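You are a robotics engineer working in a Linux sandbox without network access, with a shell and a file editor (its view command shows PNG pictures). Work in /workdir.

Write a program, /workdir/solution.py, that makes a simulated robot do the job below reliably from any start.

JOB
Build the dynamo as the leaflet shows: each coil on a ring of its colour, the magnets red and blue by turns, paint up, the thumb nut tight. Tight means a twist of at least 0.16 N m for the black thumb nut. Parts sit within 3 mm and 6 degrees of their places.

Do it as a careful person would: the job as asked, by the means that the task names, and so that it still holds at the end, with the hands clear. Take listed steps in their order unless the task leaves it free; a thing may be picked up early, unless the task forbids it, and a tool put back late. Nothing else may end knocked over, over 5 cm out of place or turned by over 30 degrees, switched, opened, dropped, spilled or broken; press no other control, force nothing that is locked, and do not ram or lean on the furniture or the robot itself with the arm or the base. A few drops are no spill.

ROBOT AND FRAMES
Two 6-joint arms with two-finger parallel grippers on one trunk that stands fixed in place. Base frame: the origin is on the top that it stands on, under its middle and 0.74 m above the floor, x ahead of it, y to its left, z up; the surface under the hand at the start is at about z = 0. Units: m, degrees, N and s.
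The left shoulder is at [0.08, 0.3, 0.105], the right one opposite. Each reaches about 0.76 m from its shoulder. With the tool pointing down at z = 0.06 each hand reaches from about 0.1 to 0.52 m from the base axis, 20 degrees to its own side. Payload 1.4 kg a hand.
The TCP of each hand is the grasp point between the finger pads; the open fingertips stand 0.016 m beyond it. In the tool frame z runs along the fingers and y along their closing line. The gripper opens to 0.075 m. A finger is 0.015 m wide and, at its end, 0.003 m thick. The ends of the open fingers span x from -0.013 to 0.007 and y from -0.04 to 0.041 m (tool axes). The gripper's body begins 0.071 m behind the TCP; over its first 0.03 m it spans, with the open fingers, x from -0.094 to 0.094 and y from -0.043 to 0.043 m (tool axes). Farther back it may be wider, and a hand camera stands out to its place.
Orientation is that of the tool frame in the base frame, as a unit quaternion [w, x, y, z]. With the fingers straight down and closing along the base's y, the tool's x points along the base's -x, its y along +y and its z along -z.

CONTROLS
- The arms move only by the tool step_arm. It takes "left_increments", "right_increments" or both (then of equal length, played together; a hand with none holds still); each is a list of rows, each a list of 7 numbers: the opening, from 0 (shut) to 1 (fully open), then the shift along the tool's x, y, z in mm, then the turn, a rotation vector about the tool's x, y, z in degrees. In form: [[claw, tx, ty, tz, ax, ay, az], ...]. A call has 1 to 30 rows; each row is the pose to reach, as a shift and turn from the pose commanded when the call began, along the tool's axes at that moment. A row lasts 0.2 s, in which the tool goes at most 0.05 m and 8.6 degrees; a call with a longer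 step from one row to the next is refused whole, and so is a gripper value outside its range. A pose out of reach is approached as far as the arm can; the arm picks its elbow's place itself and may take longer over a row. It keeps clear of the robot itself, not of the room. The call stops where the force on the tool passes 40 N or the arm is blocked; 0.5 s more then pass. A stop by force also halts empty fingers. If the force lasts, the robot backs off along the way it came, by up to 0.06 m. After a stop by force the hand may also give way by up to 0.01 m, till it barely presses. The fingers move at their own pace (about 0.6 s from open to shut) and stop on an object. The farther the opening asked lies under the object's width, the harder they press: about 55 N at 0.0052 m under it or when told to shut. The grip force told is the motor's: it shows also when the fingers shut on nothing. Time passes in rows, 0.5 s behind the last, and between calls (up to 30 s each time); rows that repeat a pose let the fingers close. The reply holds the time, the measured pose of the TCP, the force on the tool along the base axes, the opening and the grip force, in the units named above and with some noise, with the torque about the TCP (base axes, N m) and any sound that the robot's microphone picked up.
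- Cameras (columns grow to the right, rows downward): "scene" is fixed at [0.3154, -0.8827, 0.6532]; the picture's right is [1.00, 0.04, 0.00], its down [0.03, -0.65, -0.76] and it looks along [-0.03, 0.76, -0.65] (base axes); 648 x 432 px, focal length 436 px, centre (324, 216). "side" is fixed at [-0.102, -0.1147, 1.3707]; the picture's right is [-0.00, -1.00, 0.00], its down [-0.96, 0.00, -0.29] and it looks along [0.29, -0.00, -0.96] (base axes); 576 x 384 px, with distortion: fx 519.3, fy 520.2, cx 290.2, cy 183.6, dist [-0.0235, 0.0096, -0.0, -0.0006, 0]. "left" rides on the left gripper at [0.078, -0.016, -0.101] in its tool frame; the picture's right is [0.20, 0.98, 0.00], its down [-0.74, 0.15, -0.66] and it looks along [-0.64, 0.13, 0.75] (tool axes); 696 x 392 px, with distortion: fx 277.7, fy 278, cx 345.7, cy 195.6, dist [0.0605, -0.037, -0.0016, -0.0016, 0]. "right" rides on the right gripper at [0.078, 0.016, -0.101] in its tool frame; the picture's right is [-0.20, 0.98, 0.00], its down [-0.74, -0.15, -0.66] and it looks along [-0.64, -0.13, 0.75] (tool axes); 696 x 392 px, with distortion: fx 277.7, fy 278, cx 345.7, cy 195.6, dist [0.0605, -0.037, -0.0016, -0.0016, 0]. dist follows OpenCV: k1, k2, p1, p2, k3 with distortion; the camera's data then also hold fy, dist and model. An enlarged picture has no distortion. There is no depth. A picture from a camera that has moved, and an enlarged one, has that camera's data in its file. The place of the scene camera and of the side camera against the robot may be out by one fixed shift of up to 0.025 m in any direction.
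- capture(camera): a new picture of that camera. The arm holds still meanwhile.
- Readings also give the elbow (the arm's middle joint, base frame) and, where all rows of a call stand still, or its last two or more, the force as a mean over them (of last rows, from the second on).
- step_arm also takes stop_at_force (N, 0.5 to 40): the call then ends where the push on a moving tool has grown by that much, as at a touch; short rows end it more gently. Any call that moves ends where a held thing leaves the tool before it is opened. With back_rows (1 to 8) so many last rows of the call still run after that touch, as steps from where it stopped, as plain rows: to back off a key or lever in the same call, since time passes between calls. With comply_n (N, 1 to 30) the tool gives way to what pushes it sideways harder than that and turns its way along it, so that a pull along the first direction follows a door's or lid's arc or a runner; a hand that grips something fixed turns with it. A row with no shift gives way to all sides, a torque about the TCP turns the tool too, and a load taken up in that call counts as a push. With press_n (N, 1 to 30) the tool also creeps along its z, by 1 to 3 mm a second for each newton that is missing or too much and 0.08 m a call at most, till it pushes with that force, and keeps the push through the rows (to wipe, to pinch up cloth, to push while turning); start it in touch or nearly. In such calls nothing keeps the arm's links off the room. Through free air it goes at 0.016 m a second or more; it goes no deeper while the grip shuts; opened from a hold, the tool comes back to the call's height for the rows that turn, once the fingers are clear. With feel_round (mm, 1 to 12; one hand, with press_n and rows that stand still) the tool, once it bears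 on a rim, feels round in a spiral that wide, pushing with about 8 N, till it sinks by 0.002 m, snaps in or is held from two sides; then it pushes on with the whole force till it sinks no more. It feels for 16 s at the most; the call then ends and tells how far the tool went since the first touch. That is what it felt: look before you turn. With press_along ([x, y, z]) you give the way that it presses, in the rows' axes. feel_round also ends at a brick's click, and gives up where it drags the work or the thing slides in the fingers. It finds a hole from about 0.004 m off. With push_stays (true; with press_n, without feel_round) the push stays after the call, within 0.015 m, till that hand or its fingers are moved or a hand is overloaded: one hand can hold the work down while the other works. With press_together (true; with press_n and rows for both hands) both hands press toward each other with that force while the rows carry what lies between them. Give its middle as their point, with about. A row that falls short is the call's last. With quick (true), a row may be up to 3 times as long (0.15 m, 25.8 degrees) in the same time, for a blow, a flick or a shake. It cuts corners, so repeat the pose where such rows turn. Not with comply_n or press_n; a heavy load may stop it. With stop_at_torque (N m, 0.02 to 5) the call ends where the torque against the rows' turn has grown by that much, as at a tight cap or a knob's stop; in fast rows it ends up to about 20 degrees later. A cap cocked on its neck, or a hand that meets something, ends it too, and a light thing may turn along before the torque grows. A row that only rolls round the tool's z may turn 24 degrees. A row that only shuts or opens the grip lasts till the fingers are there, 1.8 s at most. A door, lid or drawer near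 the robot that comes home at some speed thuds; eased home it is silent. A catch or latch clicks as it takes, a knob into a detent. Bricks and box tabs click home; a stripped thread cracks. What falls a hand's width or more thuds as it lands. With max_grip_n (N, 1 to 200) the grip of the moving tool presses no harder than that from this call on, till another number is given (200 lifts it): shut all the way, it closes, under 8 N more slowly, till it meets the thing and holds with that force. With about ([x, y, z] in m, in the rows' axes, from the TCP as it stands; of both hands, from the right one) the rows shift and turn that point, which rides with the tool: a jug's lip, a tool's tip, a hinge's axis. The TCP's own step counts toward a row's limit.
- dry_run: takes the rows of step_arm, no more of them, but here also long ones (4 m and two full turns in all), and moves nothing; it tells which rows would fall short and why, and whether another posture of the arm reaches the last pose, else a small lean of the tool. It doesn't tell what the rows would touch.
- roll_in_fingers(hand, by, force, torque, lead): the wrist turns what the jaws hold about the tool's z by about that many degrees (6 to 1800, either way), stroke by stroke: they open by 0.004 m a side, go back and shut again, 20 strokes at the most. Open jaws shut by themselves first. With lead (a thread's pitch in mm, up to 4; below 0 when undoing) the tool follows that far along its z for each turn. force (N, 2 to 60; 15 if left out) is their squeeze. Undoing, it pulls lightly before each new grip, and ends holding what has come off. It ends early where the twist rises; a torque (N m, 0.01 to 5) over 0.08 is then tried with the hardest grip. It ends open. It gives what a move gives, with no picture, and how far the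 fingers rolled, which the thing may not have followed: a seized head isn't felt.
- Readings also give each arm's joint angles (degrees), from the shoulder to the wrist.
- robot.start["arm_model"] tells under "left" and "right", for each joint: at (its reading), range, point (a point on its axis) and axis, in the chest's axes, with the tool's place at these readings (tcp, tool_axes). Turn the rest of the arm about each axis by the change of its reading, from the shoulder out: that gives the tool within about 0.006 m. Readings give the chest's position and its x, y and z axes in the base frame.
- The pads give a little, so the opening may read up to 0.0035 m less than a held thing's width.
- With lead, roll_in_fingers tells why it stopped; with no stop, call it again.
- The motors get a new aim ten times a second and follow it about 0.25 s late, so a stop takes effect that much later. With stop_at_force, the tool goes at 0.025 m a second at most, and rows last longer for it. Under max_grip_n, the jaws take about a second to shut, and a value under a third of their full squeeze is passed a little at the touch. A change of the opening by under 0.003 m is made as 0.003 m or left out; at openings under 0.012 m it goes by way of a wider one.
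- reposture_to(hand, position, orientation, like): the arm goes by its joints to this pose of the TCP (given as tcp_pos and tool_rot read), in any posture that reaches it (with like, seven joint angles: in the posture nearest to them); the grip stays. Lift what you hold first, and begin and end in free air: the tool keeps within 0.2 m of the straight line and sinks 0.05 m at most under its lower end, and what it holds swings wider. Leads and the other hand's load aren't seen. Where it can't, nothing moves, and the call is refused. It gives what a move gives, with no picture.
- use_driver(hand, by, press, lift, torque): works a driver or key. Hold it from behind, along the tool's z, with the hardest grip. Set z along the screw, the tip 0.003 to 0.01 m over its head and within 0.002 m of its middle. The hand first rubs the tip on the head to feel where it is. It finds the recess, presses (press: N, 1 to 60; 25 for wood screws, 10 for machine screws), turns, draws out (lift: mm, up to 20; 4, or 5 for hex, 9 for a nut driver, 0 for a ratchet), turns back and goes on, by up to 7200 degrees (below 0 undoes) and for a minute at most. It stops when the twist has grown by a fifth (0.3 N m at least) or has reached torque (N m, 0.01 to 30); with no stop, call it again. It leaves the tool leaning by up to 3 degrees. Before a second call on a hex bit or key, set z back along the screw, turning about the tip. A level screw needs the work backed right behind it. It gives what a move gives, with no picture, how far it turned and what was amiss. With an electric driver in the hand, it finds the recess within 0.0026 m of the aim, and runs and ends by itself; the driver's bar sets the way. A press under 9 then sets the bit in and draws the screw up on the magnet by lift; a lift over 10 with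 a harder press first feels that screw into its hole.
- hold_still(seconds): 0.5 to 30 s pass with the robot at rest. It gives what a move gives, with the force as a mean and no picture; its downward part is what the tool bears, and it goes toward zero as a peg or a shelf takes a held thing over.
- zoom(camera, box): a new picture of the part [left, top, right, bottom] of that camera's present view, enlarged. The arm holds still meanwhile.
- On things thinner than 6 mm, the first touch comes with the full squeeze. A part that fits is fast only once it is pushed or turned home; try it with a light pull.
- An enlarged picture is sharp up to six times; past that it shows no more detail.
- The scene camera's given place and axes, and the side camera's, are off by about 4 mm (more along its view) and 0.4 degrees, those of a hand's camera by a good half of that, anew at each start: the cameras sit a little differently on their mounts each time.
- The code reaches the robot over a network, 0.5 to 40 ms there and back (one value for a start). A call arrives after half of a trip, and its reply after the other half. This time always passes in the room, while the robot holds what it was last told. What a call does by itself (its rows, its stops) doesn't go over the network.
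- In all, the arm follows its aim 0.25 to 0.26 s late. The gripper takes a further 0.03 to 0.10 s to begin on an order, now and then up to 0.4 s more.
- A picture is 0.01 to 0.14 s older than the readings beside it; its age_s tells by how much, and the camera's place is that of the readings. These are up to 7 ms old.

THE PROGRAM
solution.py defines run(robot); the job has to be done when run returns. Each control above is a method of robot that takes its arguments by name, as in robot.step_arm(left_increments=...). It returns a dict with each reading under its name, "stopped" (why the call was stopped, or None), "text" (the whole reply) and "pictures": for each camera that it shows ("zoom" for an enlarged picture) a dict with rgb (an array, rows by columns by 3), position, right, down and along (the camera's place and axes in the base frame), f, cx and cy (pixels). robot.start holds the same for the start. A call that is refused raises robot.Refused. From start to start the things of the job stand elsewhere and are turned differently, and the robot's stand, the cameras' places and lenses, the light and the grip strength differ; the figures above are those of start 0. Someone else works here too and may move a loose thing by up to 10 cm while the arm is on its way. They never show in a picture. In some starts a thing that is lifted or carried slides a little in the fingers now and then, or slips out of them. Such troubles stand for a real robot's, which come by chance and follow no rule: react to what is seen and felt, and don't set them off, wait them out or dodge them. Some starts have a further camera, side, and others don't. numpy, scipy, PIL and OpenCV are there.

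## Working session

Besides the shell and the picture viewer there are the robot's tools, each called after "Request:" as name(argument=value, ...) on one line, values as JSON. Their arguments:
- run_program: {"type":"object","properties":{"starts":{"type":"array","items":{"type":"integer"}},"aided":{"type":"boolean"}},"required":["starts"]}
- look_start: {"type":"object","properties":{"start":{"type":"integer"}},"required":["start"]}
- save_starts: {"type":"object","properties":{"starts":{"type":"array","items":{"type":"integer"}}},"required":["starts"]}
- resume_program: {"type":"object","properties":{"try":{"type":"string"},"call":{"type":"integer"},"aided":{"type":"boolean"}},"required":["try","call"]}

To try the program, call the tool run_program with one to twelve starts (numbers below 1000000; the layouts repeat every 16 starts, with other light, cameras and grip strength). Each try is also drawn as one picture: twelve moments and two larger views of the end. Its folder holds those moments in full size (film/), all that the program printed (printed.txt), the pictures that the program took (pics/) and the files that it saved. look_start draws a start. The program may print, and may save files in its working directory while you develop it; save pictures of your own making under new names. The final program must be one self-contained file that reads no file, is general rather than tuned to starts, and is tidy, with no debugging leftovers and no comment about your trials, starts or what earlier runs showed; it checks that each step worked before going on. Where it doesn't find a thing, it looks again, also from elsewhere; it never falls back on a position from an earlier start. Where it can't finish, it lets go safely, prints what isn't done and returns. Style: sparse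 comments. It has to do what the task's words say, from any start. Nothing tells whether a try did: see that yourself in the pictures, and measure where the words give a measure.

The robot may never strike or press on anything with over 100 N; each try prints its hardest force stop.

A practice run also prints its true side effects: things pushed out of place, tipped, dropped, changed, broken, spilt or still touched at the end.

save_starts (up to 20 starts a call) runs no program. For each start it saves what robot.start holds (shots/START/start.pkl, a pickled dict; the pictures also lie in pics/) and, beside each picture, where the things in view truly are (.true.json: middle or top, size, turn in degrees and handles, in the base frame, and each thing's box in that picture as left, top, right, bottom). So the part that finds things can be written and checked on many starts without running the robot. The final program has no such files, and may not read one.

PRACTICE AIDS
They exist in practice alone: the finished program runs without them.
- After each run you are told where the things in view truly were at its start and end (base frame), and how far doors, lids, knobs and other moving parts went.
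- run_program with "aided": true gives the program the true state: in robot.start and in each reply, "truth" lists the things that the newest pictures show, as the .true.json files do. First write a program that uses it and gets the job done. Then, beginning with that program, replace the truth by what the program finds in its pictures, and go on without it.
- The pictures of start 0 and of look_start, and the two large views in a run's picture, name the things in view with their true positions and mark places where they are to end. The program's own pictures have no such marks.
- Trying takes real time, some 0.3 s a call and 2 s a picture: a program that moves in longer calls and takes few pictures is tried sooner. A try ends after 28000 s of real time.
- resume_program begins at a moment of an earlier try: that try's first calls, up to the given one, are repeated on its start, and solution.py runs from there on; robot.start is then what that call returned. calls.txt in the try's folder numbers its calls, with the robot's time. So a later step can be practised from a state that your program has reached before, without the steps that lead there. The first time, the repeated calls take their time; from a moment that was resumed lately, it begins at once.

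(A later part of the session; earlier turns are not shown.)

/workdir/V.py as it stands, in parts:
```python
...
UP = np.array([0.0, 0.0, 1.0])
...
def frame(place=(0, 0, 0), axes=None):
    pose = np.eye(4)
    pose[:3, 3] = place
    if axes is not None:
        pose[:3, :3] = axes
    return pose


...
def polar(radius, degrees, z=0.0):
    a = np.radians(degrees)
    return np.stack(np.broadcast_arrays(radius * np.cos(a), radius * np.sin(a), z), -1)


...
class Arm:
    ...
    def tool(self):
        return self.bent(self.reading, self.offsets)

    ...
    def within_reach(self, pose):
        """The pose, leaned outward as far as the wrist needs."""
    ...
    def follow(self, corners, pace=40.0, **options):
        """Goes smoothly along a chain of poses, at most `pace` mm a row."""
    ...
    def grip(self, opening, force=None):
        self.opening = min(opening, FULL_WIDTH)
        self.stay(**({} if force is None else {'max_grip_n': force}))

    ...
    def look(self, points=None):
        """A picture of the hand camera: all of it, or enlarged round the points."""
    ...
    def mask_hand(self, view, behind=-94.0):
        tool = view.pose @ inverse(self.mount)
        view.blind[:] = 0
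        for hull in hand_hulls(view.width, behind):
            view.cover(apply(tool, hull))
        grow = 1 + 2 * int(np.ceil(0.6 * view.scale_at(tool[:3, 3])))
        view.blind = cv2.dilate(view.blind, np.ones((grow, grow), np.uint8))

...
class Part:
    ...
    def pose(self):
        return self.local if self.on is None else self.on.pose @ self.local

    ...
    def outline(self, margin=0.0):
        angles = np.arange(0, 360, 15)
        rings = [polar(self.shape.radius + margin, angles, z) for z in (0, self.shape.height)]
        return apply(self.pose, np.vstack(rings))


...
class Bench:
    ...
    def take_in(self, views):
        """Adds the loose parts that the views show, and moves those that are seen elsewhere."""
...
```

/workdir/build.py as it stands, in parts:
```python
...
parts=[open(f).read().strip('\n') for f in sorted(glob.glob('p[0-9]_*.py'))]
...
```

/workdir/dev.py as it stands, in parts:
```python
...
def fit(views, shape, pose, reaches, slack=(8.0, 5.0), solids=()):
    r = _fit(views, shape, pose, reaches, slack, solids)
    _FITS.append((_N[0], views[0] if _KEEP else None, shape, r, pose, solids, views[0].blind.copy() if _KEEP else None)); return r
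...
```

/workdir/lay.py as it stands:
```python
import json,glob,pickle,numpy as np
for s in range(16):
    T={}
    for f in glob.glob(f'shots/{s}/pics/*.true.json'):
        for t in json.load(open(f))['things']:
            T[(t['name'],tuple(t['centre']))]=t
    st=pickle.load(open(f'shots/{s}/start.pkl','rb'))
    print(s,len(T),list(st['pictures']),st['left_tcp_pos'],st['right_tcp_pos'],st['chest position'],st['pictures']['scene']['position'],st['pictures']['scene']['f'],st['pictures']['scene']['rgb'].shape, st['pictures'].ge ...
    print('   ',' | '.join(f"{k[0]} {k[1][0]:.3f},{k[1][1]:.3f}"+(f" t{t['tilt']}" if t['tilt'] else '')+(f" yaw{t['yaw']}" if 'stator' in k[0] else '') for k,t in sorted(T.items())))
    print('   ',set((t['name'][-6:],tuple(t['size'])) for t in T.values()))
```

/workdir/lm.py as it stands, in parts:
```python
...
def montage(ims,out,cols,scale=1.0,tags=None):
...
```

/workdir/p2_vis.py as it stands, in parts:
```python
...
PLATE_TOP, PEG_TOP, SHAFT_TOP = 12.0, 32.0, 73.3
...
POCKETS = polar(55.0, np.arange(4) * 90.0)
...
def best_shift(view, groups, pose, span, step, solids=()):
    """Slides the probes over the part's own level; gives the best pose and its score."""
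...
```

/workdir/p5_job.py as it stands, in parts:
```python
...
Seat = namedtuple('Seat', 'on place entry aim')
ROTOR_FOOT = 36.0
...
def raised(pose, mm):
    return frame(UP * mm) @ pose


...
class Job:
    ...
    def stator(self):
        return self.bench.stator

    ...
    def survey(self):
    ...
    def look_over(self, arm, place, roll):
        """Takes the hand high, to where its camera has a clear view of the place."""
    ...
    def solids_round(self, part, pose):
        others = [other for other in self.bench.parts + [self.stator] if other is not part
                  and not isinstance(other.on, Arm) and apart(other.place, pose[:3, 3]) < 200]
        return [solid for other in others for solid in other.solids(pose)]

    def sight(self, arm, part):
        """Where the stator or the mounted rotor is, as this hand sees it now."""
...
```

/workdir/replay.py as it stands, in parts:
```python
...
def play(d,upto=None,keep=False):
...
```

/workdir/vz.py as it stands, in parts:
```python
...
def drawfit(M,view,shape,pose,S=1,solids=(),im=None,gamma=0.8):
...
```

```bash
cd /workdir && cat p5_job.py; cat dev.py; cat build.py
```

```text
# How high above a part's foot the fingertips take it, how wide it is there, and how the hand may lean.
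Hold = namedtuple('Hold', 'bite width leans')
HOLDS = {'sleeve': Hold(9, 18, (0, 8, 16)), 'bearing': Hold(2.8, 30, (0, 8)), 'rotor': Hold(11, 42, (0, 8, 16)),
         'nut': Hold(4.5, 32, (0,)), **dict.fromkeys(COILS, Hold(4, 36, (0, 8, 16))),
         **dict.fromkeys(('red', 'blue'), Hold(8, 25, (0, 8)))}
# Where a part belongs on another, the height at which it starts to go in, and how true the aim has to be.
Seat = namedtuple('Seat', 'on place entry aim')
ROTOR_FOOT = 36.0
GRIP_FORCE = 30.0
STATOR_NOISE = (0.5, 0.5, 0.5, 0.003, 0.003, 0.003)


def raised(pose, mm):
    return frame(UP * mm) @ pose


def grasp_at(arm, foot, hold, roll, lean):
    axes = pointing_down(bearing_of(foot - arm.base) + roll, lean)
    tilt = np.radians(lean)
    return frame(foot + UP * (hold.bite + 5 * np.cos(tilt) + 7 * abs(np.sin(tilt))) - 11 * axes[:, 2], axes)


def carrying(arm, part, tool, goal):
    """The pose of the tool, turned as little as can be from `tool`, that brings the held part to the goal."""
    axes = between(tool[:3, :3] @ part.local[:3, 2], goal[:3, 2]) @ tool[:3, :3]
    return frame(goal[:3, 3] - axes @ part.local[:3, 3], axes)


class Job:
    def __init__(self, robot):
        self.robot = robot
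        self.right, self.left = self.arms = [Arm(robot, 'right'), Arm(robot, 'left')]
        self.bench = Bench(self.arms)
        self.calibration = Calibration(self.arms)
        self.ring_colours = []

    @property
    def stator(self):
        return self.bench.stator

    # Moving about

    def travel(self, arm, goal):
        """Goes to a pose, no higher than the things on the way need."""
        for other in self.arms:
            if other is not arm and not other.parked:
                other.parked = True
                self.move(other, other.home)
        arm.parked = False
        self.move(arm, goal)

    def move(self, arm, goal):
        goal = arm.within_reach(goal)
        first, last = arm.stance(arm.tool), arm.stance(goal)
        points = np.vstack([hand_points(round(width)) for width in {arm.width, max(arm.opening, 0 if arm.load is None else arm.width)}])
        if arm.load is not None:
            points = np.vstack([points, apply(inverse(arm.tool), arm.load.outline())])
        posts = self.bench.posts(arm)
        span = abs(last - first)
        shares = np.linspace(0, 1, int(max(span[0] / 2, span[1] / 14, span[3] / 5)) + 3)
        routes = []
        for timing, bulge in ((1, 0), (3, 0), (1 / 3, 0), (1, -70), (1, 70)):
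            stances = first + (last - first) * shares[:, None]
            stances[:, 3] = first[3] + (last - first)[3] * (shares ** timing if timing >= 1 else 1 - (1 - shares) ** 3)
            stances[:, 1] += bulge * np.sin(np.pi * shares)
            poses = [arm.pose_at(stance) for stance in stances]
            heights = stances[:, 2] + [max(11 - self.bench.headroom(apply(pose, points), 10, posts), 0)
                                       for pose in poses]
            routes.append((heights.max() + 15 * len(routes), stances, heights))
            if heights.max() < max(first[2], last[2], 125) + 1:
                break
        _, stances, heights = min(routes, key=lambda route: route[0])
        heights = np.minimum(heights, 190)
        way = np.linalg.norm(np.diff(stances[:, [0, 1, 3]] * (6, 1, 1), axis=0), axis=1)
        way = np.append(0, np.cumsum(way))
        stances[:, 2] = (heights - 0.7 * abs(way[:, None] - way)).max(1)
        arm.follow([arm.within_reach(arm.pose_at(stance)) for stance in stances] + [goal])
        if arm.stopped:
            raise Trouble(f'the {arm.name} arm was stopped: {arm.stopped}')

    def best_grasp(self, arm, foot, part, lean, rise, near_roll=0.0):
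        """The cost and the pose of the best way round for the hand to hold the part at `foot`."""
        hold = HOLDS[part.kind]
        posts = self.bench.posts(arm, [part])
        points = hand_points(round(hold.width + 12))
        options = []
        for roll in range(-110, 111, 10):
            pose = grasp_at(arm, foot, hold, roll, lean)
            spare = min(arm.spare(pose), arm.spare(raised(pose, rise)))
            if spare > 2.5:
                world = apply(raised(pose, 5), points)
                room = [cost for margin, cost in ((12, 0), (8, 1), (5, 3), (2, 10))
                        if self.bench.headroom(world, margin, posts) > 0]
                if room:
                    cost = room[0] + max(7 - spare, 0) / 2 + abs(roll) / 120 + abs(roll - near_roll) / 120
                    options.append((cost, roll))
        for cost, roll in sorted(options)[:4]:
            pose = grasp_at(arm, foot, hold, roll, lean)
            if self.clear_of_robot(arm, pose):
                return cost, pose
        return np.inf, None

    def clear_of_robot(self, arm, pose):
        if min(apart(pose[:3, 3], point) for point in ((0, 0), self.left.base, self.right.base)) > 215:
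            return True
        first, last = arm.stance(arm.tool), arm.stance(raised(pose, 40))
        poses = [arm.pose_at((first + last) / 2), raised(pose, 40), pose]
        reply = self.robot.dry_run(**{arm.name + '_increments': arm.rows(poses)})
        return 'row 3' not in reply['text']

    # Looking

    def survey(self):
        views = []
        for arm in self.arms:
            headings = (-35, -8, 19, 46) if arm is self.right else (-58, -31, -4, 23)
            tips_found = False
            for heading in headings:
                pose = arm.pose_at((heading, 290, 150, 90, 0, 0))
                if arm is self.left and pose[1, 3] > max(self.left_limit(), 160):
                    break
                arm.opening = 14.0 if tips_found else FULL_WIDTH
                self.travel(arm, pose)
                tips_found = tips_found or arm.find_fingertips()
                view = arm.look()
                views.append((arm, view))
                found = spot_stator(view)
                if found:
                    self.note_stator(arm, view, found.pose)
            arm.wood = np.median([view.wood for each, view in views if each is arm], 0)
            if self.stator is None:
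                raise GiveUp('the stator was not found')
            for roll in (45, -45):
                self.look_over(arm, self.stator.place, roll)
                view = arm.look(self.stator.outline(25))
                found = spot_stator(view)
                if found:
                    self.note_stator(arm, view, found.pose)
                    self.read_rings(view)
            views.append((arm, arm.look()))
        for arm, view in views:
            arm.aim(view)
        views = [view for _, view in views]
        self.bench.map_leaflet(views)
        self.bench.take_in(views)

    def left_limit(self):
        return 160 if self.stator is None else self.stator.place[1] + 340

    def look_over(self, arm, place, roll):
        """Takes the hand high, to where its camera has a clear view of the place."""
        heading = bearing_of(place - arm.base)
        spot = place - polar(15, heading + roll)
        radius = np.clip(apart(spot, arm.base), 230, 350)
        spot = arm.base + polar(radius, bearing_of(spot - arm.base))
        if apart(spot, place) > 60:
            roll = roll / 3
        arm.opening = FULL_WIDTH
        self.travel(arm, frame((*spot[:2], 135), pointing_down(heading + roll)))

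    def note_stator(self, arm, view, pose):
        pose = self.calibration.update(arm, view, pose, STATOR_NOISE)
        if self.stator is None:
            self.bench.stator = Part('stator', np.eye(4))
        self.stator.put(self.calibration.stator_pose())
        slip = wrap(bearing_of(self.stator.pose[:3, 0]) - bearing_of(pose[:3, 0]))
        return pose @ frame(axes=about_z(60 * round(slip / 60)))

    def read_rings(self, view):
        votes = np.array([[likeness(view, [[Probe(colour, 18.4, PLATE_TOP, ALL, x, y)]], self.stator.pose,
                                    np.zeros((1, 3)))[0] for colour in COILS] for x, y, _ in PEGS])
        self.ring_colours.append(votes)

    def solids_round(self, part, pose):
        others = [other for other in self.bench.parts + [self.stator] if other is not part
                  and not isinstance(other.on, Arm) and apart(other.place, pose[:3, 3]) < 200]
        return [solid for other in others for solid in other.solids(pose)]

    def sight(self, arm, part):
        """Where the stator or the mounted rotor is, as this hand sees it now."""
        view = arm.look(part.outline(6))
        if arm.load is not None:
            view.cover(arm.load.outline(1))
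        solids = self.solids_round(part, part.pose)
        found = fit([view], part.shape, part.pose, (5, 3, 1.5, 0.6, 0.5), (3, 1.5), solids)
        if found.quality < 0.7:
            raise Trouble(f'the {part.kind} is not where it was')
        if part is self.stator:
            return self.note_stator(arm, view, found.pose)
        part.put(frame(part.place, level(found.pose)[:3, :3]), part.on)
        return found.pose

    def close_look(self, arm, part):
        """Finds a loose part exactly; tells whether it stands about where it was."""
        view = arm.look(part.outline(14))
        solids = self.solids_round(part, part.pose)
        if part.kind == 'rotor':
            found, score = spot_rotor(view, part.place)
        else:
            pose, score = best_shift(view, part.shape.probes, part.pose, 16.5, 1.5, solids)
            found = fit([view], part.shape, pose, (3, 2, 1, 0.6, 0.5), (4, 0.7), solids)
        if score < 0.3 or found.quality < 0.6:
            return False
        part.put(level(self.calibration.update(arm, view, found.pose, (0.6,))))
        return True

    def look_in_hand(self, arm):
        part = arm.load
        view = arm.look(part.outline(5))
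        arm.mask_hand(view, 0.0)
        found = fit([view], part.shape, part.pose, (2, 1, 0.6, 0.5), (1.5, 0.7))
        if found.quality < 0.6:
            raise Trouble(f'the {part.kind} has shifted in the fingers')
        part.put(found.pose, arm)

    # Handling

    def pick(self, arm, part, lean, near_roll):
        hold = HOLDS[part.kind]
        rise = max(solid.top for solid in part.solids()) - hold.bite + 12
        for _ in range(4):
            _, grasp = self.best_grasp(arm, part.place, part, lean, 20, near_roll)
            if grasp is None:
                raise Trouble(f'no way to take the {part.kind}')
            arm.opening = hold.width + 13
            self.travel(arm, raised(grasp, rise))
            before = part.place
            if not self.close_look(arm, part):
                raise Trouble(f'the {part.kind} is not where it was')
            if apart(before, part.place) < 7:
                break
        grasp = frame(part.place - before) @ grasp
        arm.follow([arm.within_reach(raised(grasp, rise - 6)), raised(grasp, 1.5)], 15.0)
        arm.settle(grasp, 0.7)
        arm.grip(0.0, GRIP_FORCE)
        if not hold.width - 4.5 < arm.width < hold.width + 1.5:
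            raise Trouble(f'the fingers missed the {part.kind}')
        part.put(part.pose, arm)
        part.local[1, 3] = 0
        arm.load = part
        self.look_in_hand(arm)

    def let_go(self, arm, pose, on=None):
        part, arm.load = arm.load, None
        arm.grip(HOLDS[part.kind].width + 10)
        part.put(pose, on)

    def plan(self, part, seat):
        """The arm and the lean that can both take the part and put it in its seat."""
        options = []
        for lean in HOLDS[part.kind].leans:
            for arm in self.arms:
                there, place = self.best_grasp(arm, apply(seat.on.pose, seat.place), part, lean,
                                               seat.entry - seat.place[2] + 6)
                if place is not None:
                    here, _ = self.best_grasp(arm, part.place, part, lean, 20)
                    options.append((here + there + lean / 4, arm, lean, arm.stance(place)[3]))
            options.sort(key=lambda option: option[0])
            if options and options[0][0] < 3 + lean / 4:
                break
        return options[0][1:] if options and options[0][0] < 14 else None

    def hand_over(self, part):
        """Sets the part down where the arm that is nearer to the stator takes it with ease."""
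        builder = min(self.arms, key=lambda arm: apart(arm.base, self.stator.place))
        options = []
        for lean in (0, 10, 20, -12, 30, -24):
            options += [(self.best_grasp(arm, part.place, part, lean, 20)[0] + abs(lean) / 5, arm, lean)
                        for arm in self.arms]
            cost, arm, lean = min(options, key=lambda option: option[0])
            if cost < 5:
                break
        if cost == np.inf:
            raise GiveUp(f'the {part.kind} is out of reach')
        posts = self.bench.posts(builder, [part])
        spots = np.stack(np.meshgrid(np.arange(120.0, 440, 15), np.arange(-450.0, 450, 15), 0), -1).reshape(-1, 3)
        room = (np.hypot(spots[:, :1] - posts[:, 0], spots[:, 1:2] - posts[:, 1]) - posts[:, 2]).min(1)
        room = np.minimum(room, np.interp(spots[:, 1], MAP_Y, self.bench.front) - spots[:, 0] - 40) - part.shape.radius
        strain = sum(np.maximum(abs(np.linalg.norm((spots - each.base)[:, :2], axis=1) - 320) - 80, 0)
                     for each in (builder, builder, arm))
        costs = strain + 6 * np.maximum(35 - room, 0) + 0.1 * np.linalg.norm(spots - part.place, axis=1)
        for spot in spots[np.argsort(costs + 1e6 * (room < 12))[:12]]:
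            _, down = self.best_grasp(arm, spot, part, lean, 20)
            if down is not None and self.best_grasp(builder, spot, part, 0, 20)[1] is not None:
                break
        else:
            raise GiveUp(f'no free place for the {part.kind}')
        self.pick(arm, part, lean, arm.stance(down)[3])
        down = carrying(arm, part, down, frame(spot))
        self.travel(arm, raised(down, 14))
        arm.follow([raised(down, -2.5)], 5.0)
        self.let_go(arm, level(part.pose, 0))

    def line_up(self, arm, part, seat, lean):
        """Brings the held part just over its seat; gives the seat's pose as the hand sees it."""
        height = seat.entry - seat.place[2] + 5
        target = seat.on.pose @ frame(seat.place)
        _, tool = self.best_grasp(arm, target[:3, 3], part, lean, height, arm.stance(arm.tool)[3])
        self.travel(arm, carrying(arm, part, tool, raised(target, height + 5)))
        self.look_in_hand(arm)
        for _ in range(6):
            if part.kind != 'rotor':
                target = self.sight(arm, seat.on) @ frame(seat.place)
            offset = inverse(target) @ part.pose
            if (np.hypot(*offset[:2, 3]) < seat.aim and angle(offset[:3, 2], UP) < 1.0
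                    and offset[2, 3] < height + 2.5):
                break
            arm.creep(carrying(arm, part, arm.tool, target @ frame(UP * height)))
        return target

    def push_in(self, arm, part, target, short=0.0):
        home = carrying(arm, part, arm.tool, target @ frame(UP * short))
        arm.follow([raised(home, -3)], 5.0, stop_at_force=14)
        if arm.tool[2, 3] - home[2, 3] > 1.5:
            arm.stay(2, press_n=8, feel_round=4, press_along=(arm.tool[:3, :3].T @ -UP).tolist())
            arm.follow([raised(arm.tool, home[2, 3] - arm.tool[2, 3] - 3)], 5.0, stop_at_force=14)

    def seated(self, arm, part, seat):
        target = self.sight(arm, seat.on) @ frame(seat.place)
        view = arm.look(part.outline(8))
        pose = frame(target[:3, 3], part.pose[:3, :3])
        if part.kind == 'rotor':
            found = fit([view], part.shape, pose, (5, 3, 1.5, 0.6, 0.5), (3, 2))
        else:
            found = fit([view], part.shape, pose, (3, 2, 1, 0.6, 0.5), (3, 2), self.solids_round(part, pose))
        offset = inverse(target) @ found.pose
        return found.quality > 0.5 and np.linalg.norm(offset[:3, 3]) < 2.5

    def mount(self, kind, seat, short=0.0):
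        part = min(self.bench.loose(kind), key=lambda part: apart(part.place, self.stator.place))
        plan = self.plan(part, seat)
        if plan is None:
            self.hand_over(part)
            plan = self.plan(part, seat)
        arm, lean, roll = plan
        self.pick(arm, part, lean, roll)
        target = self.line_up(arm, part, seat, lean)
        self.push_in(arm, part, target, short)
        if kind == 'nut':
            arm.note(self.robot.roll_in_fingers(hand=arm.name, by=1800, force=15, torque=0.25, lead=1.5))
        self.let_go(arm, frame(apply(seat.on.pose, seat.place), level(part.pose)[:3, :3]), seat.on)
        arm.follow([arm.within_reach(raised(arm.tool, 32))], 20.0)
        if kind != 'rotor':
            self.seated(arm, part, seat)
        return part

    def build(self):
        self.survey()
        votes = sum(self.ring_colours)
        for peg, vote in zip(PEGS, votes):
            self.mount(COILS[vote.argmax()], Seat(self.stator, peg + UP * PLATE_TOP, PEG_TOP, 0.8))
        self.mount('sleeve', Seat(self.stator, UP * PLATE_TOP, SHAFT_TOP, 0.6))
        self.mount('bearing', Seat(self.stator, UP * ROTOR_FOOT, SHAFT_TOP, 0.6))
        rotor = self.mount('rotor', Seat(self.stator, UP * ROTOR_FOOT, SHAFT_TOP, 0.6))
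        self.mount('bearing', Seat(rotor, UP * 19, SHAFT_TOP - ROTOR_FOOT, 0.5), 4.0)
        for pocket, kind in zip(POCKETS, ('red', 'blue') * 2):
            self.mount(kind, Seat(rotor, pocket + UP * 4, 10, 0.45))
        self.mount('nut', Seat(rotor, UP * 33, SHAFT_TOP - ROTOR_FOOT, 0.5))


def run(robot):
    Job(robot).build()
# ---- development logger (not part of the final program)
import pickle as _pk, time as _tm, traceback as _tb
_LOG, _REC, _N = [], [], [0]
np.set_printoptions(precision=2, suppress=True, linewidth=200)
def say(*a):
    _LOG.append(f'[{_N[0]}] ' + ' '.join(str(np.round(x, 2)) if isinstance(x, (float, np.floating, np.ndarray)) else str(x) for x in a))
class _Rec:
    def __init__(s, robot):
        s._r = robot; s.start = robot.start; s.Refused = robot.Refused
    def __getattr__(s, name):
        f = getattr(s._r, name)
        def call(**kw):
            t = _tm.time()
            try: r = f(**kw)
            except s._r.Refused as e:
                say('REFUSED', name, e); _REC.append((name, kw, str(e))); raise
            _N[0] += 1
            _REC.append((name, kw, {k: ({c: {**p, 'rgb': cv2.imencode('.webp', np.asarray(p['rgb']), [cv2.IMWRITE_WEBP_QUALITY, 101])[1]} for c, p in v.items()} if k == 'pictures' else v) for k, v in r.items()}))
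            if name not in ('capture', 'zoom', 'dry_run'):
                h = kw.get('hand') or ('left' if 'left_increments' in kw else 'right'); rows = kw.get(h + '_increments') or [[0] * 7]
                say('   ', name[:4], h[0], len(rows), np.array(rows[-1]), {k: (np.round(v, 2).tolist()) for k, v in kw.items() if 'incre' not in k and k != 'hand'} or '', '->', np.array(r[h + '_tcp_pos']) * 1000, 'F', np.array(r[h + '_ft_force']), 'w', r[h + '_grip_width'] * 1000, 't', r['clock'], r['stopped'] or '',
                    ' | '.join(l for l in r['text'].split('\n') if not l.startswith(("left_", "right_", "chest", "clock", "left joints", "right joints"))))
            return r
        return call
_run = run
def run(robot):
    try: _run(robot if getattr(robot, 'replay', 0) is True else _Rec(robot))
    except Exception as e: print("CRASH", repr(e)); say(_tb.format_exc())
    finally:
        if getattr(robot, 'replay', 0) is not True:
            open('log.txt', 'w').write('\n'.join(_LOG) + '\n'); _pk.dump((robot.start, _REC), open('rec.pkl', 'wb'))
def _d(p): return f'{np.round(p[:3,3],2)} tilt {np.round(np.degrees(turn_of(between(UP,p[:3,2])))[:2],2)} yaw {bearing_of(p[:3,0]):.1f}'
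def _n(x):
    if isinstance(x, Arm): return x.name
    if isinstance(x, Part): return f'{x.kind}@{np.round(x.place, 1)}'
    if isinstance(x, Seat): return f'seat({x.on.kind},{np.round(x.place)})'
    if isinstance(x, np.ndarray) and x.shape == (4, 4): return _d(x)
    if isinstance(x, Fit): return f'fit({_d(x.pose)} q {x.quality:.2f} n {x.count})'
    if isinstance(x, (tuple, list)): return '(' + ', '.join(_n(y) for y in x[:6]) + ')'
    if isinstance(x, (float, np.floating)): return f'{x:.2f}'
    if isinstance(x, View): return 'view'
    return str(x)
_FITS = []
def _watch(cls, name, before=False, extra=None):
    f = getattr(cls, name, None)
    if f is None: return
    def g(self, *a, **k):
        if before: say('>>', name, *map(_n, a))
        n0 = len(_FITS)
        try: r = f(self, *a, **k)
        except (Trouble, GiveUp) as e:
            say('!!', name, type(e).__name__, e, *(_n(x[3]) for x in _FITS[n0:][-1:] if not before)); raise
        if not before or r is not None or extra: say('<<', name, *([] if before else map(_n, a)), '=', _n(r), *(_n(x[3]) for x in _FITS[n0:][-1:] if not before), *(extra(self, *a) if extra else ()))
        return r
    setattr(cls, name, g)
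_fit = fit
def fit(views, shape, pose, reaches, slack=(8.0, 5.0), solids=()):
    r = _fit(views, shape, pose, reaches, slack, solids)
    _FITS.append((_N[0], views[0] if _KEEP else None, shape, r, pose, solids, views[0].blind.copy() if _KEEP else None)); return r
_KEEP = False
for _x in 'mount pick hand_over line_up push_in plan tighten recover rescue search resurvey set_down inspect'.split(): _watch(Job, _x, True)
_watch(Job, 'survey', True, lambda s: ['\n  '.join(_n(p) + f' {p.doubt:.1f}' for p in s.bench.parts), s.bench.missing(), s.bench.front[::8], [np.degrees(a.offsets) for a in s.arms], s.stator.place])
_watch(Job, 'sight', False, lambda s, a, p, *r: ['held', _d(a.load.pose)] if a.load else [])
_watch(Job, 'close_look'); _watch(Job, 'seated'); _watch(Arm, 'find_fingertips', False, lambda s: [s.mount[:3, 3]])
_watch(Job, 'look_in_hand', False, lambda s, a, *r: ['local', a.load.local[:3, 3], np.degrees(a.load.local[:2, 2])] if a.load else [])
import sys,glob
parts=[open(f).read().strip('\n') for f in sorted(glob.glob('p[0-9]_*.py'))]
base='\n\n\n'.join(parts)+'\n'
open('V.py','w').write(base)
open('solution.py','w').write(base+''.join('\n\n'+open(f).read() for f in sys.argv[1:]))
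```

View /workdir/start0/pics/000_scene.png

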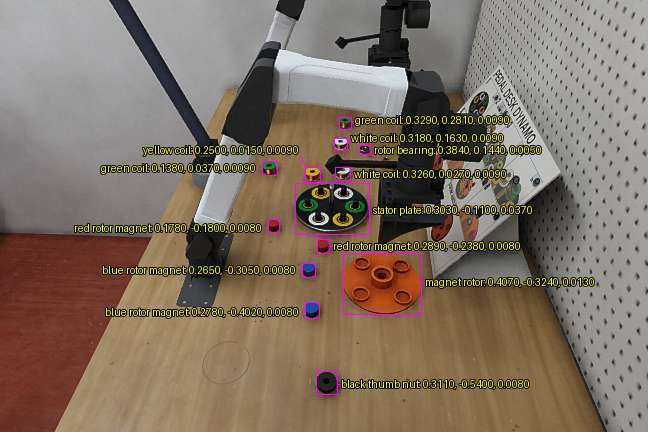

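```bash
cd /workdir && cat rec.py replay.py fake.py truth.py vz.py; ls runs runs/007_start0; sed 's/right joints allow.*//; s/left joints allow.*//; s/  */ /g' runs/007_start0/log.txt | cut -c1-230 | tail -50
```

```text
import pickle,cv2,sys,numpy as np
from lm import montage
def load(d):
    start,rec=pickle.load(open(f'runs/{d}/rec.pkl','rb')); return start,rec
def pic(r):
    p=dict(list(r['pictures'].values())[0]); p['rgb']=cv2.imdecode(p['rgb'],1); return p
class Done(BaseException): pass
class Replay:
    replay=True
    class Refused(Exception): pass
    def __init__(s,d,upto=None): s.start,s.rec=load(d); s.i=0; s.upto=upto
    def __getattr__(s,name):
        def call(**kw):
            if s.i>=len(s.rec) or s.i==s.upto: raise Done('end')
            n,k,r=s.rec[s.i]
            if n!=name: raise Done(f'diverged at {s.i+1}: {name} vs {n}')
            s.i+=1
            if isinstance(r,str): raise s.Refused(r)
            r=dict(r); r['pictures']={c:{**p,'rgb':cv2.imdecode(p['rgb'],1)} for c,p in r.get('pictures',{}).items()}
            return r
        return call
if __name__=='__main__':
    # rec.py out cols scale run:1,2,3 run:capture ...
    ims=[];tags=[]
    for a in sys.argv[4:]:
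        d,sel=a.split(':'); st,rec=load(d)
        if sel in('capture','zoom'): idx=[i+1 for i,x in enumerate(rec) if x[0]==sel]
        else:
            idx=[]
            for t in sel.split(','):
                if '-' in t: lo,hi=map(int,t.split('-')); idx+=[i for i in range(lo,min(hi,len(rec))+1) if rec[i-1][0] in('capture','zoom')]
                else: idx.append(int(t))
        for i in idx: ims.append((255*(pic(rec[i-1][2])['rgb']/255)**.8).astype(np.uint8)); tags.append(f'{d} {i}')
    montage(ims,sys.argv[1],int(sys.argv[2]),float(sys.argv[3]),tags)
import sys,rec,numpy as np,cv2
def play(d,upto=None,keep=False):
    G={'__name__':'sol'}; exec(compile(open('solution.py').read(),'solution.py','exec'),G); G['_KEEP']=keep
    R=rec.Replay(d,upto); jobs=[]; init=G['Job'].__init__
    def i2(s,r): init(s,r); jobs.append(s)
    G['Job'].__init__=i2
    class N(list):
        def __getitem__(s,i): return R.i
    G['_N']=N()
    try: G['run'](R)
    except rec.Done as e: print('replay:',e)
    return G,jobs[0]
if __name__=='__main__':
    G,j=play(sys.argv[1]); print('\n'.join(G['_LOG']))
# kinematic stand-in (no pictures) to catch coding errors in planning
from V import *
import V,pickle,sys,time
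from truth import truth
np.set_printoptions(precision=1,suppress=True,linewidth=200)
class Fake:
    def __init__(s,n): s.start=pickle.load(open(f'shots/{n}/start.pkl','rb')); s.r=dict(s.start); s.rows=0
    def step_arm(s,**k):
        h='left' if 'left_increments' in k else 'right'; rows=np.array(k[h+'_increments']); assert len(rows)<=30
        w,x,y,z=s.r[h+'_tool_rot']; T=frame(np.array(s.r[h+'_tcp_pos'])*1000,Rotation.from_quat([x,y,z,w]).as_matrix()); prev=np.eye(4)
        for r in rows:
            P=frame(r[1:4],turn(np.radians(r[4:]))); D=inverse(prev)@P; prev=P
            assert np.linalg.norm(D[:3,3])<50 and np.degrees(np.linalg.norm(turn_of(D)))<8.6 and 0<=r[0]<=1
        T=T@P; q=Rotation.from_matrix(T[:3,:3]).as_quat(); s.r=dict(s.r); s.rows+=len(rows)+2.5
        s.r[h+'_tcp_pos']=T[:3,3]/1000; s.r[h+'_tool_rot']=[q[3],*q[:3]]; s.r[h+'_grip_width']=max(r[0]*.075,s.held); return s.r
    held=0
    def dry_run(s,**k): return {'text':''}
    def roll_in_fingers(s,**k): return s.r
STAT={2:(253,90),8:(303,-10),9:(253,-110),13:(303,-10)}
for n in map(int,sys.argv[1:]):
    R=Fake(n); J=Job(R); T=truth(n); t0=time.time()
    if n==1: T.append(('white',286,-57))
    S=[t[1:] for t in T if t[0]=='stator'] or [STAT[n]]
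    J.bench.stator=Part('stator',frame((*S[0],0))); J.bench.parts=[Part(k,frame((x,y,0))) for k,x,y in T if k in STOCK]
    L=[t for t in T if t[0]=='leaflet']; J.bench.front[abs(MAP_Y-(L[0][2] if L else S[0][1]))<235]=L[0][1]-90 if L else S[0][0]+225
    J.survey=lambda:None; J.ring_colours=[np.eye(3)[[1,2,0,1,2,0]]]
    def cl(a,p): R.held=HOLDS[p.kind].width/1000; return True
    J.close_look=cl; J.look_in_hand=lambda a:None; J.sight=lambda a,p:p.pose; J.seated=lambda *a:True
    out=[]; pk=J.pick
    def pick(a,p,lean,roll): out.append(f'{p.kind[:3]}:{a.name[0]}{lean}'); pk(a,p,lean,roll)
    J.pick=pick
    try: J.build()
    except (GiveUp,Trouble,TypeError) as e: out.append(repr(e))
    print(n,S[0],f'{time.time()-t0:.0f}s sim {R.rows*.2:.0f}s',' '.join(out))
import json,glob,numpy as np
K={'yellow coil':'yellow','green coil':'green','white coil':'white','brass shaft sleeve':'sleeve','rotor bearing':'bearing','magnet rotor':'rotor','red rotor magnet':'red','blue rotor magnet':'blue','black thumb nut':'nut','stator plate':'stator','dynamo leaflet':'leaflet'}
def truth(s):
    T=set()
    for f in glob.glob(f'shots/{s%16}/pics/*.true.json'):
        for t in json.load(open(f))['things']: T.add((K[t['name']],t['centre'][0]*1000,t['centre'][1]*1000))
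    return sorted(T)
import numpy as np, cv2, pickle
from lm import montage
def drawfit(M,view,shape,pose,S=1,solids=(),im=None,gamma=0.8):
    if im is None:
        im=(255*(view.rgb/255)**gamma).astype(np.uint8); im[view.blind>0]=im[view.blind>0]//2+(0,0,60)
        im=cv2.resize(im,None,fx=S,fy=S,interpolation=cv2.INTER_CUBIC)
    eye=M.apply(M.inverse(pose),view.eye)
    for rim in shape.rims:
        P=M.polar(rim.radius,M.arc_angles(rim,eye,int(rim.arc[1]/5)),rim.z)+(rim.x,rim.y,0)
        P=P[~M.hidden(P,eye,list(shape.solids)+list(solids))]
        for u in view.project(M.apply(pose,P)): cv2.circle(im,tuple(np.clip(np.round((u+.5)*S-.5),-99,9999).astype(int).tolist()),1,(255,0,255),-1)
    return im
runs:
002_start0
003_start0
004_start0
005_start10
005_start14
005_start6
006_start0
006_start1
006_start2
006_start3
006_start4
006_start5
006_start7
006_start8
007_start0
007_start6
007_start7

runs/007_start0:
calls.txt
film
film.png
log.txt
pics
printed.txt
rec.pkl
solution.py
[77] << line_up = [335.29 -64.08 11.93] tilt [ 0.11 -0.04] yaw -0.8
[77] >> push_in right white@[335.4 -63.5 37.7] [335.29 -64.08 11.93] tilt [ 0.11 -0.04] yaw -0.8 0.00
[78] step r 8 [ 0. 1.33 -0.22 28.59 -0.01 0.13 0. ] {'stop_at_force': 14} -> [330.2 -61. 33.4] F [2.1 2.2 8. ] w 34.7 t 85.9 
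[79] step r 1 [0.61 0. 0. 0. 0. 0. 0. ] -> [330.3 -60.9 33.6] F [0.3 0.5 0.9] w 45.6 t 87.2 
[80] step r 4 [ 0.61 -0.86 0.1 -31.83 -0. 0. 0. ] -> [328.8 -62.3 60.2] F [ 1.3 1.6 -2. ] w 45.6 t 88.6 
[81] << sight right stator@[ 307.6 -110.2 0. ] = [ 307.47 -110.47 0.29] tilt [ 0.08 -0.01] yaw -0.8 fit([ 307.4 -110.66 0.57] tilt [ 0.1 -0.01] yaw -0.9 q 1.00 n 266)
[82] << seated right white@[335.3 -63.9 12. ] seat(stator,[27. 47. 12.]) = True fit([335.32 -64.12 12.82] tilt [-0.04 -0.01] yaw 20.6 q 1.00 n 139)
[82] << mount = white@[335.3 -63.9 12. ]
[82] >> mount yellow seat(stator,[-27. 47. 12.])
[82] >> plan yellow@[255.4 15.2 0. ] seat(stator,[-27. 47. 12.])
[82] << plan = (right, 0, 0.00)
[82] >> pick right yellow@[255.4 15.2 0. ] 0 0.00
[83] step r 5 [ 0.65 -51.45 98.68 13.97 -0.29 -0.44 12.77] -> [249.8 14.9 50.5] F [-0.3 -0.3 0.9] w 48.8 t 90.7 
[84] << close_look right yellow@[256. 16.2 0.6] = True fit([256.03 16.35 1.22] tilt [0.35 0.1 ] yaw -0.0 q 1.00 n 147)
[85] step r 4 [ 0.65 -1.08 0.51 26.12 -0.01 0.31 0.12] -> [249.7 17.6 24.4] F [ 0. -0.3 1.7] w 48.8 t 92.2 
[86] step r 1 [ 0.65 0.74 -0.5 1.46 -0.14 -0.15 -0.14] -> [249.6 17.4 23.2] F [0.5 0.9 1.5] w 48.8 t 92.9 
[87] step r 1 [ 0.65 0.5 -0.47 0.27 -0.23 -0.21 -0.14] -> [250.1 15.9 20.5] F [ 1.4 4. -0.4] w 48.8 t 93.7 
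[88] step r 1 [0. 0. 0. 0. 0. 0. 0.] {'max_grip_n': 30.0} -> [250.2 16.3 21.6] F [-1.2 -1.4 0. ] w 35.1 t 95.0 
[89] !! look_in_hand Trouble the yellow has shifted in the fingers fit([258.19 18.07 -1.32] tilt [-0.58 0.5 ] yaw 0.0 q 0.25 n 177)
[89] !! pick Trouble the yellow has shifted in the fingers
[89] !! mount Trouble the yellow has shifted in the fingers
[89] Traceback (most recent call last):
 File "solution.py", line 1247, in run
 try: _run(robot if getattr(robot, 'replay', 0) is True else _Rec(robot))
 ~~~~^^^^^^^^^^^^^^^^^^^^^^^^^^^^^^^^^^^^^^^^^^^^^^^^^^^^^^^^^^^^^^^
 File "solution.py", line 1218, in run
 Job(robot).build()
 ~~~~~~~~~~~~~~~~^^
 File "solution.py", line 1207, in build
 self.mount(COILS[vote.argmax()], Seat(self.stator, peg + UP * PLATE_TOP, PEG_TOP, 0.8))
 ~~~~~~~~~~^^^^^^^^^^^^^^^^^^^^^^^^^^^^^^^^^^^^^^^^^^^^^^^^^^^^^^^^^^^^^^^^^^^^^^^^^^^^^
 File "solution.py", line 1270, in g
 try: r = f(self, *a, **k)
 ~^^^^^^^^^^^^^^^
 File "solution.py", line 1192, in mount
 self.pick(arm, part, lean, roll)
 ~~~~~~~~~^^^^^^^^^^^^^^^^^^^^^^^
 File "solution.py", line 1270, in g
 try: r = f(self, *a, **k)
 ~^^^^^^^^^^^^^^^
 File "solution.py", line 1097, in pick
 self.look_in_hand(arm)
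 ~~~~~~~~~~~~~~~~~^^^^^
 File "solution.py", line 1270, in g
 try: r = f(self, *a, **k)
 ~^^^^^^^^^^^^^^^
 File "solution.py", line 1069, in look_in_hand
 raise Trouble(f'the {part.kind} has shifted in the fingers')
<run_path>.Trouble: the yellow has shifted in the fingers
```

```bash
cd /workdir && python3 build.py dev.py && cat > t1.py <<'E'
import replay,vz,types,sys,numpy as np
from lm import montage
G,j=replay.play('007_start0',keep=True); M=types.SimpleNamespace(**G)
ims=[];tags=[]
for n,view,shape,r,p0,solids,blind in G['_FITS']:
    if n in(84,89,69,70,71,72):
        view.blind=blind
        ims.append(vz.drawfit(M,view,shape,r.pose,1,solids)); tags.append(f'{n} q{r.quality:.2f}')
        if n==89: ims.append(vz.drawfit(M,view,shape,p0,1,solids)); tags.append(f'{n} prior')
montage(ims[-6:],'a',2,0.8,tags[-6:])
E
python3 t1.py; cat lm.py; ls v | head
```

```text
CRASH Trouble('the yellow has shifted in the fingers')
import sys,pickle,re,cv2,numpy as np
from PIL import Image, ImageDraw
def montage(ims,out,cols,scale=1.0,tags=None):
    ims=[Image.fromarray(np.ascontiguousarray(i)) for i in ims]
    ims=[im.resize((int(im.width*scale),int(im.height*scale)),Image.LANCZOS) for im in ims]
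    w=max(i.width for i in ims);h=max(i.height for i in ims)
    M=Image.new('RGB',(w*cols,h*((len(ims)+cols-1)//cols)))
    for k,im in enumerate(ims):
        if tags: ImageDraw.Draw(im).text((3,3),str(tags[k]),fill=(0,255,255))
        M.paste(im,((k%cols)*w,(k//cols)*h))
    M.save(out)
if __name__=='__main__':
    L=pickle.load(open(sys.argv[1],'rb'))
    S=[(i,l) for i,l in enumerate(L) if re.search(sys.argv[2],l['tag']+('F' if 'dist' in l['pic'] else 'Z'))]
    montage([l['pic']['rgb'] for i,l in S],sys.argv[3],int(sys.argv[4]),float(sys.argv[5]),[f"{i} {l['tag']}" for i,l in S])
a.png
b.png
c.pngTraceback (most recent call last):
    format = EXTENSION[ext]
             ~~~~~~~~~^^^^^
KeyError: ''

The above exception was the direct cause of the following exception:

Traceback (most recent call last):
  File "/workdir/t1.py", line 10, in <module>
    montage(ims[-6:],'a',2,0.8,tags[-6:])
    ~~~~~~~^^^^^^^^^^^^^^^^^^^^^^^^^^^^^^
  File "/workdir/lm.py", line 11, in montage
    M.save(out)
    ~~~~~~^^^^^
ValueError: unknown file extension: 
```

```bash
cd /workdir && sed -i "s#montage(ims\[-6:\],'a'#montage(ims[-6:],'v/a.png'#" t1.py && python3 t1.py
```

```text
CRASH Trouble('the yellow has shifted in the fingers')
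```

View /workdir/v/a.png

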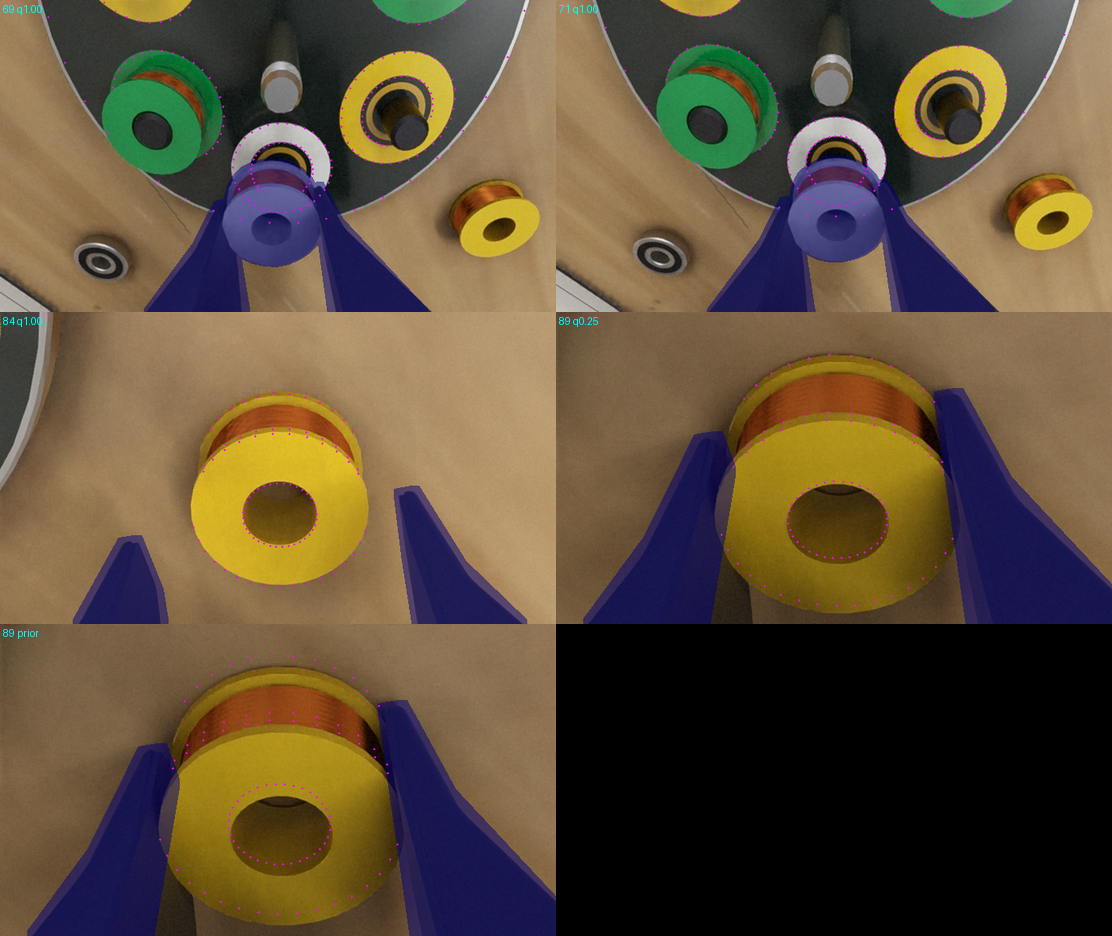

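```bash
cd /workdir && cat >> p2_vis.py <<'E'


def locate(view, shape, pose, span, slack, solids=()):
    """The best fit of the shape within about `span` mm of the pose."""
    shifted, _ = best_shift(view, shape.probes, pose, span, max(span / 11, 0.6), solids)
    ray = (shifted[:3, 3] - view.eye) / np.linalg.norm(shifted[:3, 3] - view.eye)
    starts = [shifted, pose] + [frame(ray * mm) @ shifted for mm in (-4, 4)]
    starts += [shifted @ frame(step) for step in polar(1.5, np.arange(0, 360, 90))]
    best = None
    for start in starts:
        found = fit([view], shape, start, (2, 1.2, 0.6, 0.5), slack, solids)
        best = found if best is None or found.quality > best.quality else best
        if best.quality > 0.9:
            break
    return best
E
python3 - <<'E'
import re
s=open('p5_job.py').read()
s=s.replace("""        view = arm.look(part.outline(5))
        arm.mask_hand(view, 0.0)
        found = fit([view], part.shape, part.pose, (2, 1, 0.6, 0.5), (1.5, 0.7))
""","""        view = arm.look(part.outline(7))
        arm.mask_hand(view, 0.0)
        found = locate(view, part.shape, part.pose, 7, (2, 1.0))
""")
s=s.replace("""        if part.kind == 'rotor':
            found = fit([view], part.shape, pose, (5, 3, 1.5, 0.6, 0.5), (3, 2))
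        else:
            found = fit([view], part.shape, pose, (3, 2, 1, 0.6, 0.5), (3, 2), self.solids_round(part, pose))
""","""        found = locate(view, part.shape, pose, 8, (4, 2), self.solids_round(part, pose))
""")
open('p5_job.py','w').write(s)
E
cat > x_late.py <<'E'
def _build(self):
    self.survey()
    def mount(kind, seat, short=0.0):
        for k in range(3):
            try: return self.mount(kind, seat, short)
            except Trouble as e:
                arm = [a for a in self.arms if not a.parked][0]
                if arm.load is not None:
                    p = arm.load; arm.look(); self.bench.parts.remove(p); arm.load = None
                arm.grip(75); arm.follow([arm.within_reach(raised(arm.tool, 135 - arm.tool[2, 3]))])
                self.bench.take_in([arm.look()])
    mount('sleeve', Seat(self.stator, UP * PLATE_TOP, SHAFT_TOP, 0.6))
    mount('bearing', Seat(self.stator, UP * ROTOR_FOOT, SHAFT_TOP, 0.6))
    rotor = mount('rotor', Seat(self.stator, UP * ROTOR_FOOT, SHAFT_TOP, 0.6))
    arm = [a for a in self.arms if not a.parked][0]
    self.look_over(arm, self.stator.place, 0); arm.look(self.stator.outline(20))
    self.sight(arm, rotor)
    mount('bearing', Seat(rotor, UP * 19, SHAFT_TOP - ROTOR_FOOT, 0.5), 4.0)
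    for pocket, kind in zip(POCKETS, ('red', 'blue') * 2):
        mount(kind, Seat(rotor, pocket + UP * 4, 10, 0.45))
    mount('nut', Seat(rotor, UP * 33, SHAFT_TOP - ROTOR_FOOT, 0.5))
Job.build = _build
E
python3 build.py x_late.py dev.py && python3 - <<'E'
import subprocess
open('/workdir/t1.py','w').write('''
import replay
G,j=replay.play('007_start0',keep=True)
print([l for l in G['_LOG'] if 'look_in' in l])
''')
E
python3 build.py dev.py; python3 t1.py; python3 build.py x_late.py dev.py; python3 lay.py 2>/dev/null | cut -c1-220 | head -20
```

```text
replay: end
['[38] << look_in_hand right = None fit([138.91  43.32   1.31] tilt [0.53 0.27] yaw -0.1 q 0.96 n 170) local [ 1.41  0.07 19.9 ] [ 0.15 -0.55]', '[40] << look_in_hand right = None fit([ 360.47 -113.37   39.63] tilt [-0.17  0.15] yaw -45.0 q 0.95 n 170) local [ 1.54  0.1  19.81] [-0.   -0.58]', '[64] << look_in_hand right = None fit([331.19  25.88   0.79] tilt [0.36 0.16] yaw -0.0 q 0.99 n 171) local [ 0.31  0.07 20.86] [-0.01 -0.28]', '[66] << look_in_hand right = None fit([333.67 -63.84  40.41] tilt [-0.24  0.01] yaw 20.1 q 0.97 n 172) local [ 0.38  0.07 20.78] [-0.07 -0.24]', '[89] << look_in_hand right = None fit([257.03  16.98   2.03] tilt [ 0.27 -0.1 ] yaw -0.0 q 0.94 n 176) local [-1.29  0.12 17.28] [ 0.12 -0.1 ]']
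0 16 ['scene', 'right', 'left', 'side'] [0.3986, 0.2972, 0.1365] [0.3984, -0.2971, 0.1313] [0.0001, -0.0001, 0.1049] [ 0.3154 -0.8827  0.6532] 436.4 (432, 648, 3) [-0.102  -0.1147  1.3707]
    black thumb nut 0.311,-0.540 | blue rotor magnet 0.265,-0.305 | blue rotor magnet 0.278,-0.402 | brass shaft sleeve 0.438,0.072 | green coil 0.138,0.037 | green coil 0.329,0.281 | magnet rotor 0.407,-0.324 | red roto
    {('n coil', (0.036, 0.036, 0.018)), (' plate', (0.17, 0.17, 0.073)), ('e coil', (0.036, 0.036, 0.018)), ('earing', (0.03, 0.03, 0.009)), (' rotor', (0.15, 0.15, 0.026)), ('w coil', (0.036, 0.036, 0.018)), ('mb nut', 
1 16 ['scene', 'right', 'left', 'side'] [0.3974, 0.2973, 0.132] [0.3985, -0.2975, 0.1311] [-0.0001, 0.0002, 0.105] [-0.1674 -0.8223  0.6182] 542.8 (432, 648, 3) [-0.6648 -1.6739  1.3996]
    black thumb nut 0.269,-0.449 | blue rotor magnet 0.152,-0.367 | blue rotor magnet 0.246,-0.517 | brass shaft sleeve 0.210,0.005 | dynamo leaflet 0.619,-0.154 | green coil 0.076,-0.080 | green coil 0.379,0.158 | magne
    {('n coil', (0.036, 0.036, 0.018)), (' plate', (0.17, 0.17, 0.073)), ('e coil', (0.036, 0.036, 0.018)), ('earing', (0.03, 0.03, 0.009)), (' rotor', (0.15, 0.15, 0.026)), ('eaflet', (0.42, 0.193, 0.265)), ('w coil', (
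2 16 ['scene', 'right', 'left', 'side'] [0.398, 0.298, 0.1323] [0.3982, -0.2972, 0.1313] [-0.0001, -0.0, 0.1049] [-0.1526 -0.4171  0.8057] 522.6 (432, 648, 3) [ 0.2688 -0.0807  1.0364]
    black thumb nut 0.364,-0.319 | blue rotor magnet 0.039,-0.154 | blue rotor magnet 0.224,-0.232 | brass shaft sleeve 0.285,0.199 | dynamo leaflet 0.566,0.132 | green coil 0.128,0.127 | green coil 0.208,0.392 | magnet 
    {('n coil', (0.036, 0.036, 0.018)), ('e coil', (0.036, 0.036, 0.018)), ('earing', (0.03, 0.03, 0.009)), (' rotor', (0.15, 0.15, 0.026)), ('eaflet', (0.42, 0.193, 0.265)), ('w coil', (0.036, 0.036, 0.018)), ('mb nut',
3 16 ['scene', 'right', 'left', 'side'] [0.3989, 0.297, 0.1248] [0.3979, -0.2975, 0.1311] [-0.0, 0.0001, 0.105] [-0.2126 -0.5948  0.8811] 536.9 (432, 648, 3) [ 0.0575 -0.1257  1.1131]
    black thumb nut 0.441,-0.500 | blue rotor magnet 0.192,-0.423 | blue rotor magnet 0.263,-0.276 | brass shaft sleeve 0.402,0.206 | green coil 0.256,0.087 | green coil 0.330,0.063 | magnet rotor 0.393,-0.375 | red roto
    {('n coil', (0.036, 0.036, 0.018)), (' plate', (0.17, 0.17, 0.073)), ('e coil', (0.036, 0.036, 0.018)), ('earing', (0.03, 0.03, 0.009)), (' rotor', (0.15, 0.15, 0.026)), ('w coil', (0.036, 0.036, 0.018)), ('mb nut', 
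4 16 ['scene', 'right', 'left', 'side'] [0.3968, 0.2974, 0.1333] [0.3987, -0.2974, 0.1314] [0.0001, -0.0, 0.105] [-0.2981  0.5692  0.7207] 538.5 (432, 648, 3) [-0.1794  0.3275  1.3622]
    black thumb nut 0.310,-0.351 | blue rotor magnet 0.238,-0.258 | blue rotor magnet 0.275,-0.159 | brass shaft sleeve 0.142,0.397 | green coil 0.174,0.134 | green coil 0.403,0.378 | magnet rotor 0.392,-0.103 | red roto
    {('n coil', (0.036, 0.036, 0.018)), (' plate', (0.17, 0.17, 0.073)), ('e coil', (0.036, 0.036, 0.018)), ('earing', (0.03, 0.03, 0.009)), (' rotor', (0.15, 0.15, 0.026)), ('w coil', (0.036, 0.036, 0.018)), ('mb nut', 
5 16 ['scene', 'right', 'left', 'side'] [0.3994, 0.2971, 0.1222] [0.4001, -0.2981, 0.1308] [-0.0001, -0.0001, 0.105] [-0.1394 -0.4051  0.8052] 478.2 (432, 648, 3) [0.3245 0.2945 1.3998]
    black thumb nut 0.256,-0.260 | blue rotor magnet 0.117,-0.222 | blue rotor magnet 0.188,-0.134 | brass shaft sleeve 0.526,0.369 | green coil 0.122,0.148 | green coil 0.342,0.392 | magnet rotor 0.378,-0.149 | red roto
    {('n coil', (0.036, 0.036, 0.018)), (' plate', (0.17, 0.17, 0.073)), ('e coil', (0.036, 0.036, 0.018)), ('earing', (0.03, 0.03, 0.009)), (' rotor', (0.15, 0.15, 0.026)), ('w coil', (0.036, 0.036, 0.018)), ('mb nut', 
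6 16 ['scene', 'right', 'left', 'side'] [0.3993, 0.2974, 0.119] [0.3988, -0.2979, 0.1309] [0.0001, -0.0001, 0.1051] [-0.1389 -0.529   0.741 ] 495.0 (432, 648, 3) [0.1132 0.0056 1.0359]
    black thumb nut 0.333,-0.359 | blue rotor magnet 0.259,-0.358 | blue rotor magnet 0.279,-0.152 | brass shaft sleeve 0.465,0.000 | green coil 0.300,0.117 | green coil 0.332,0.220 | magnet rotor 0.418,-0.241 | red roto
```

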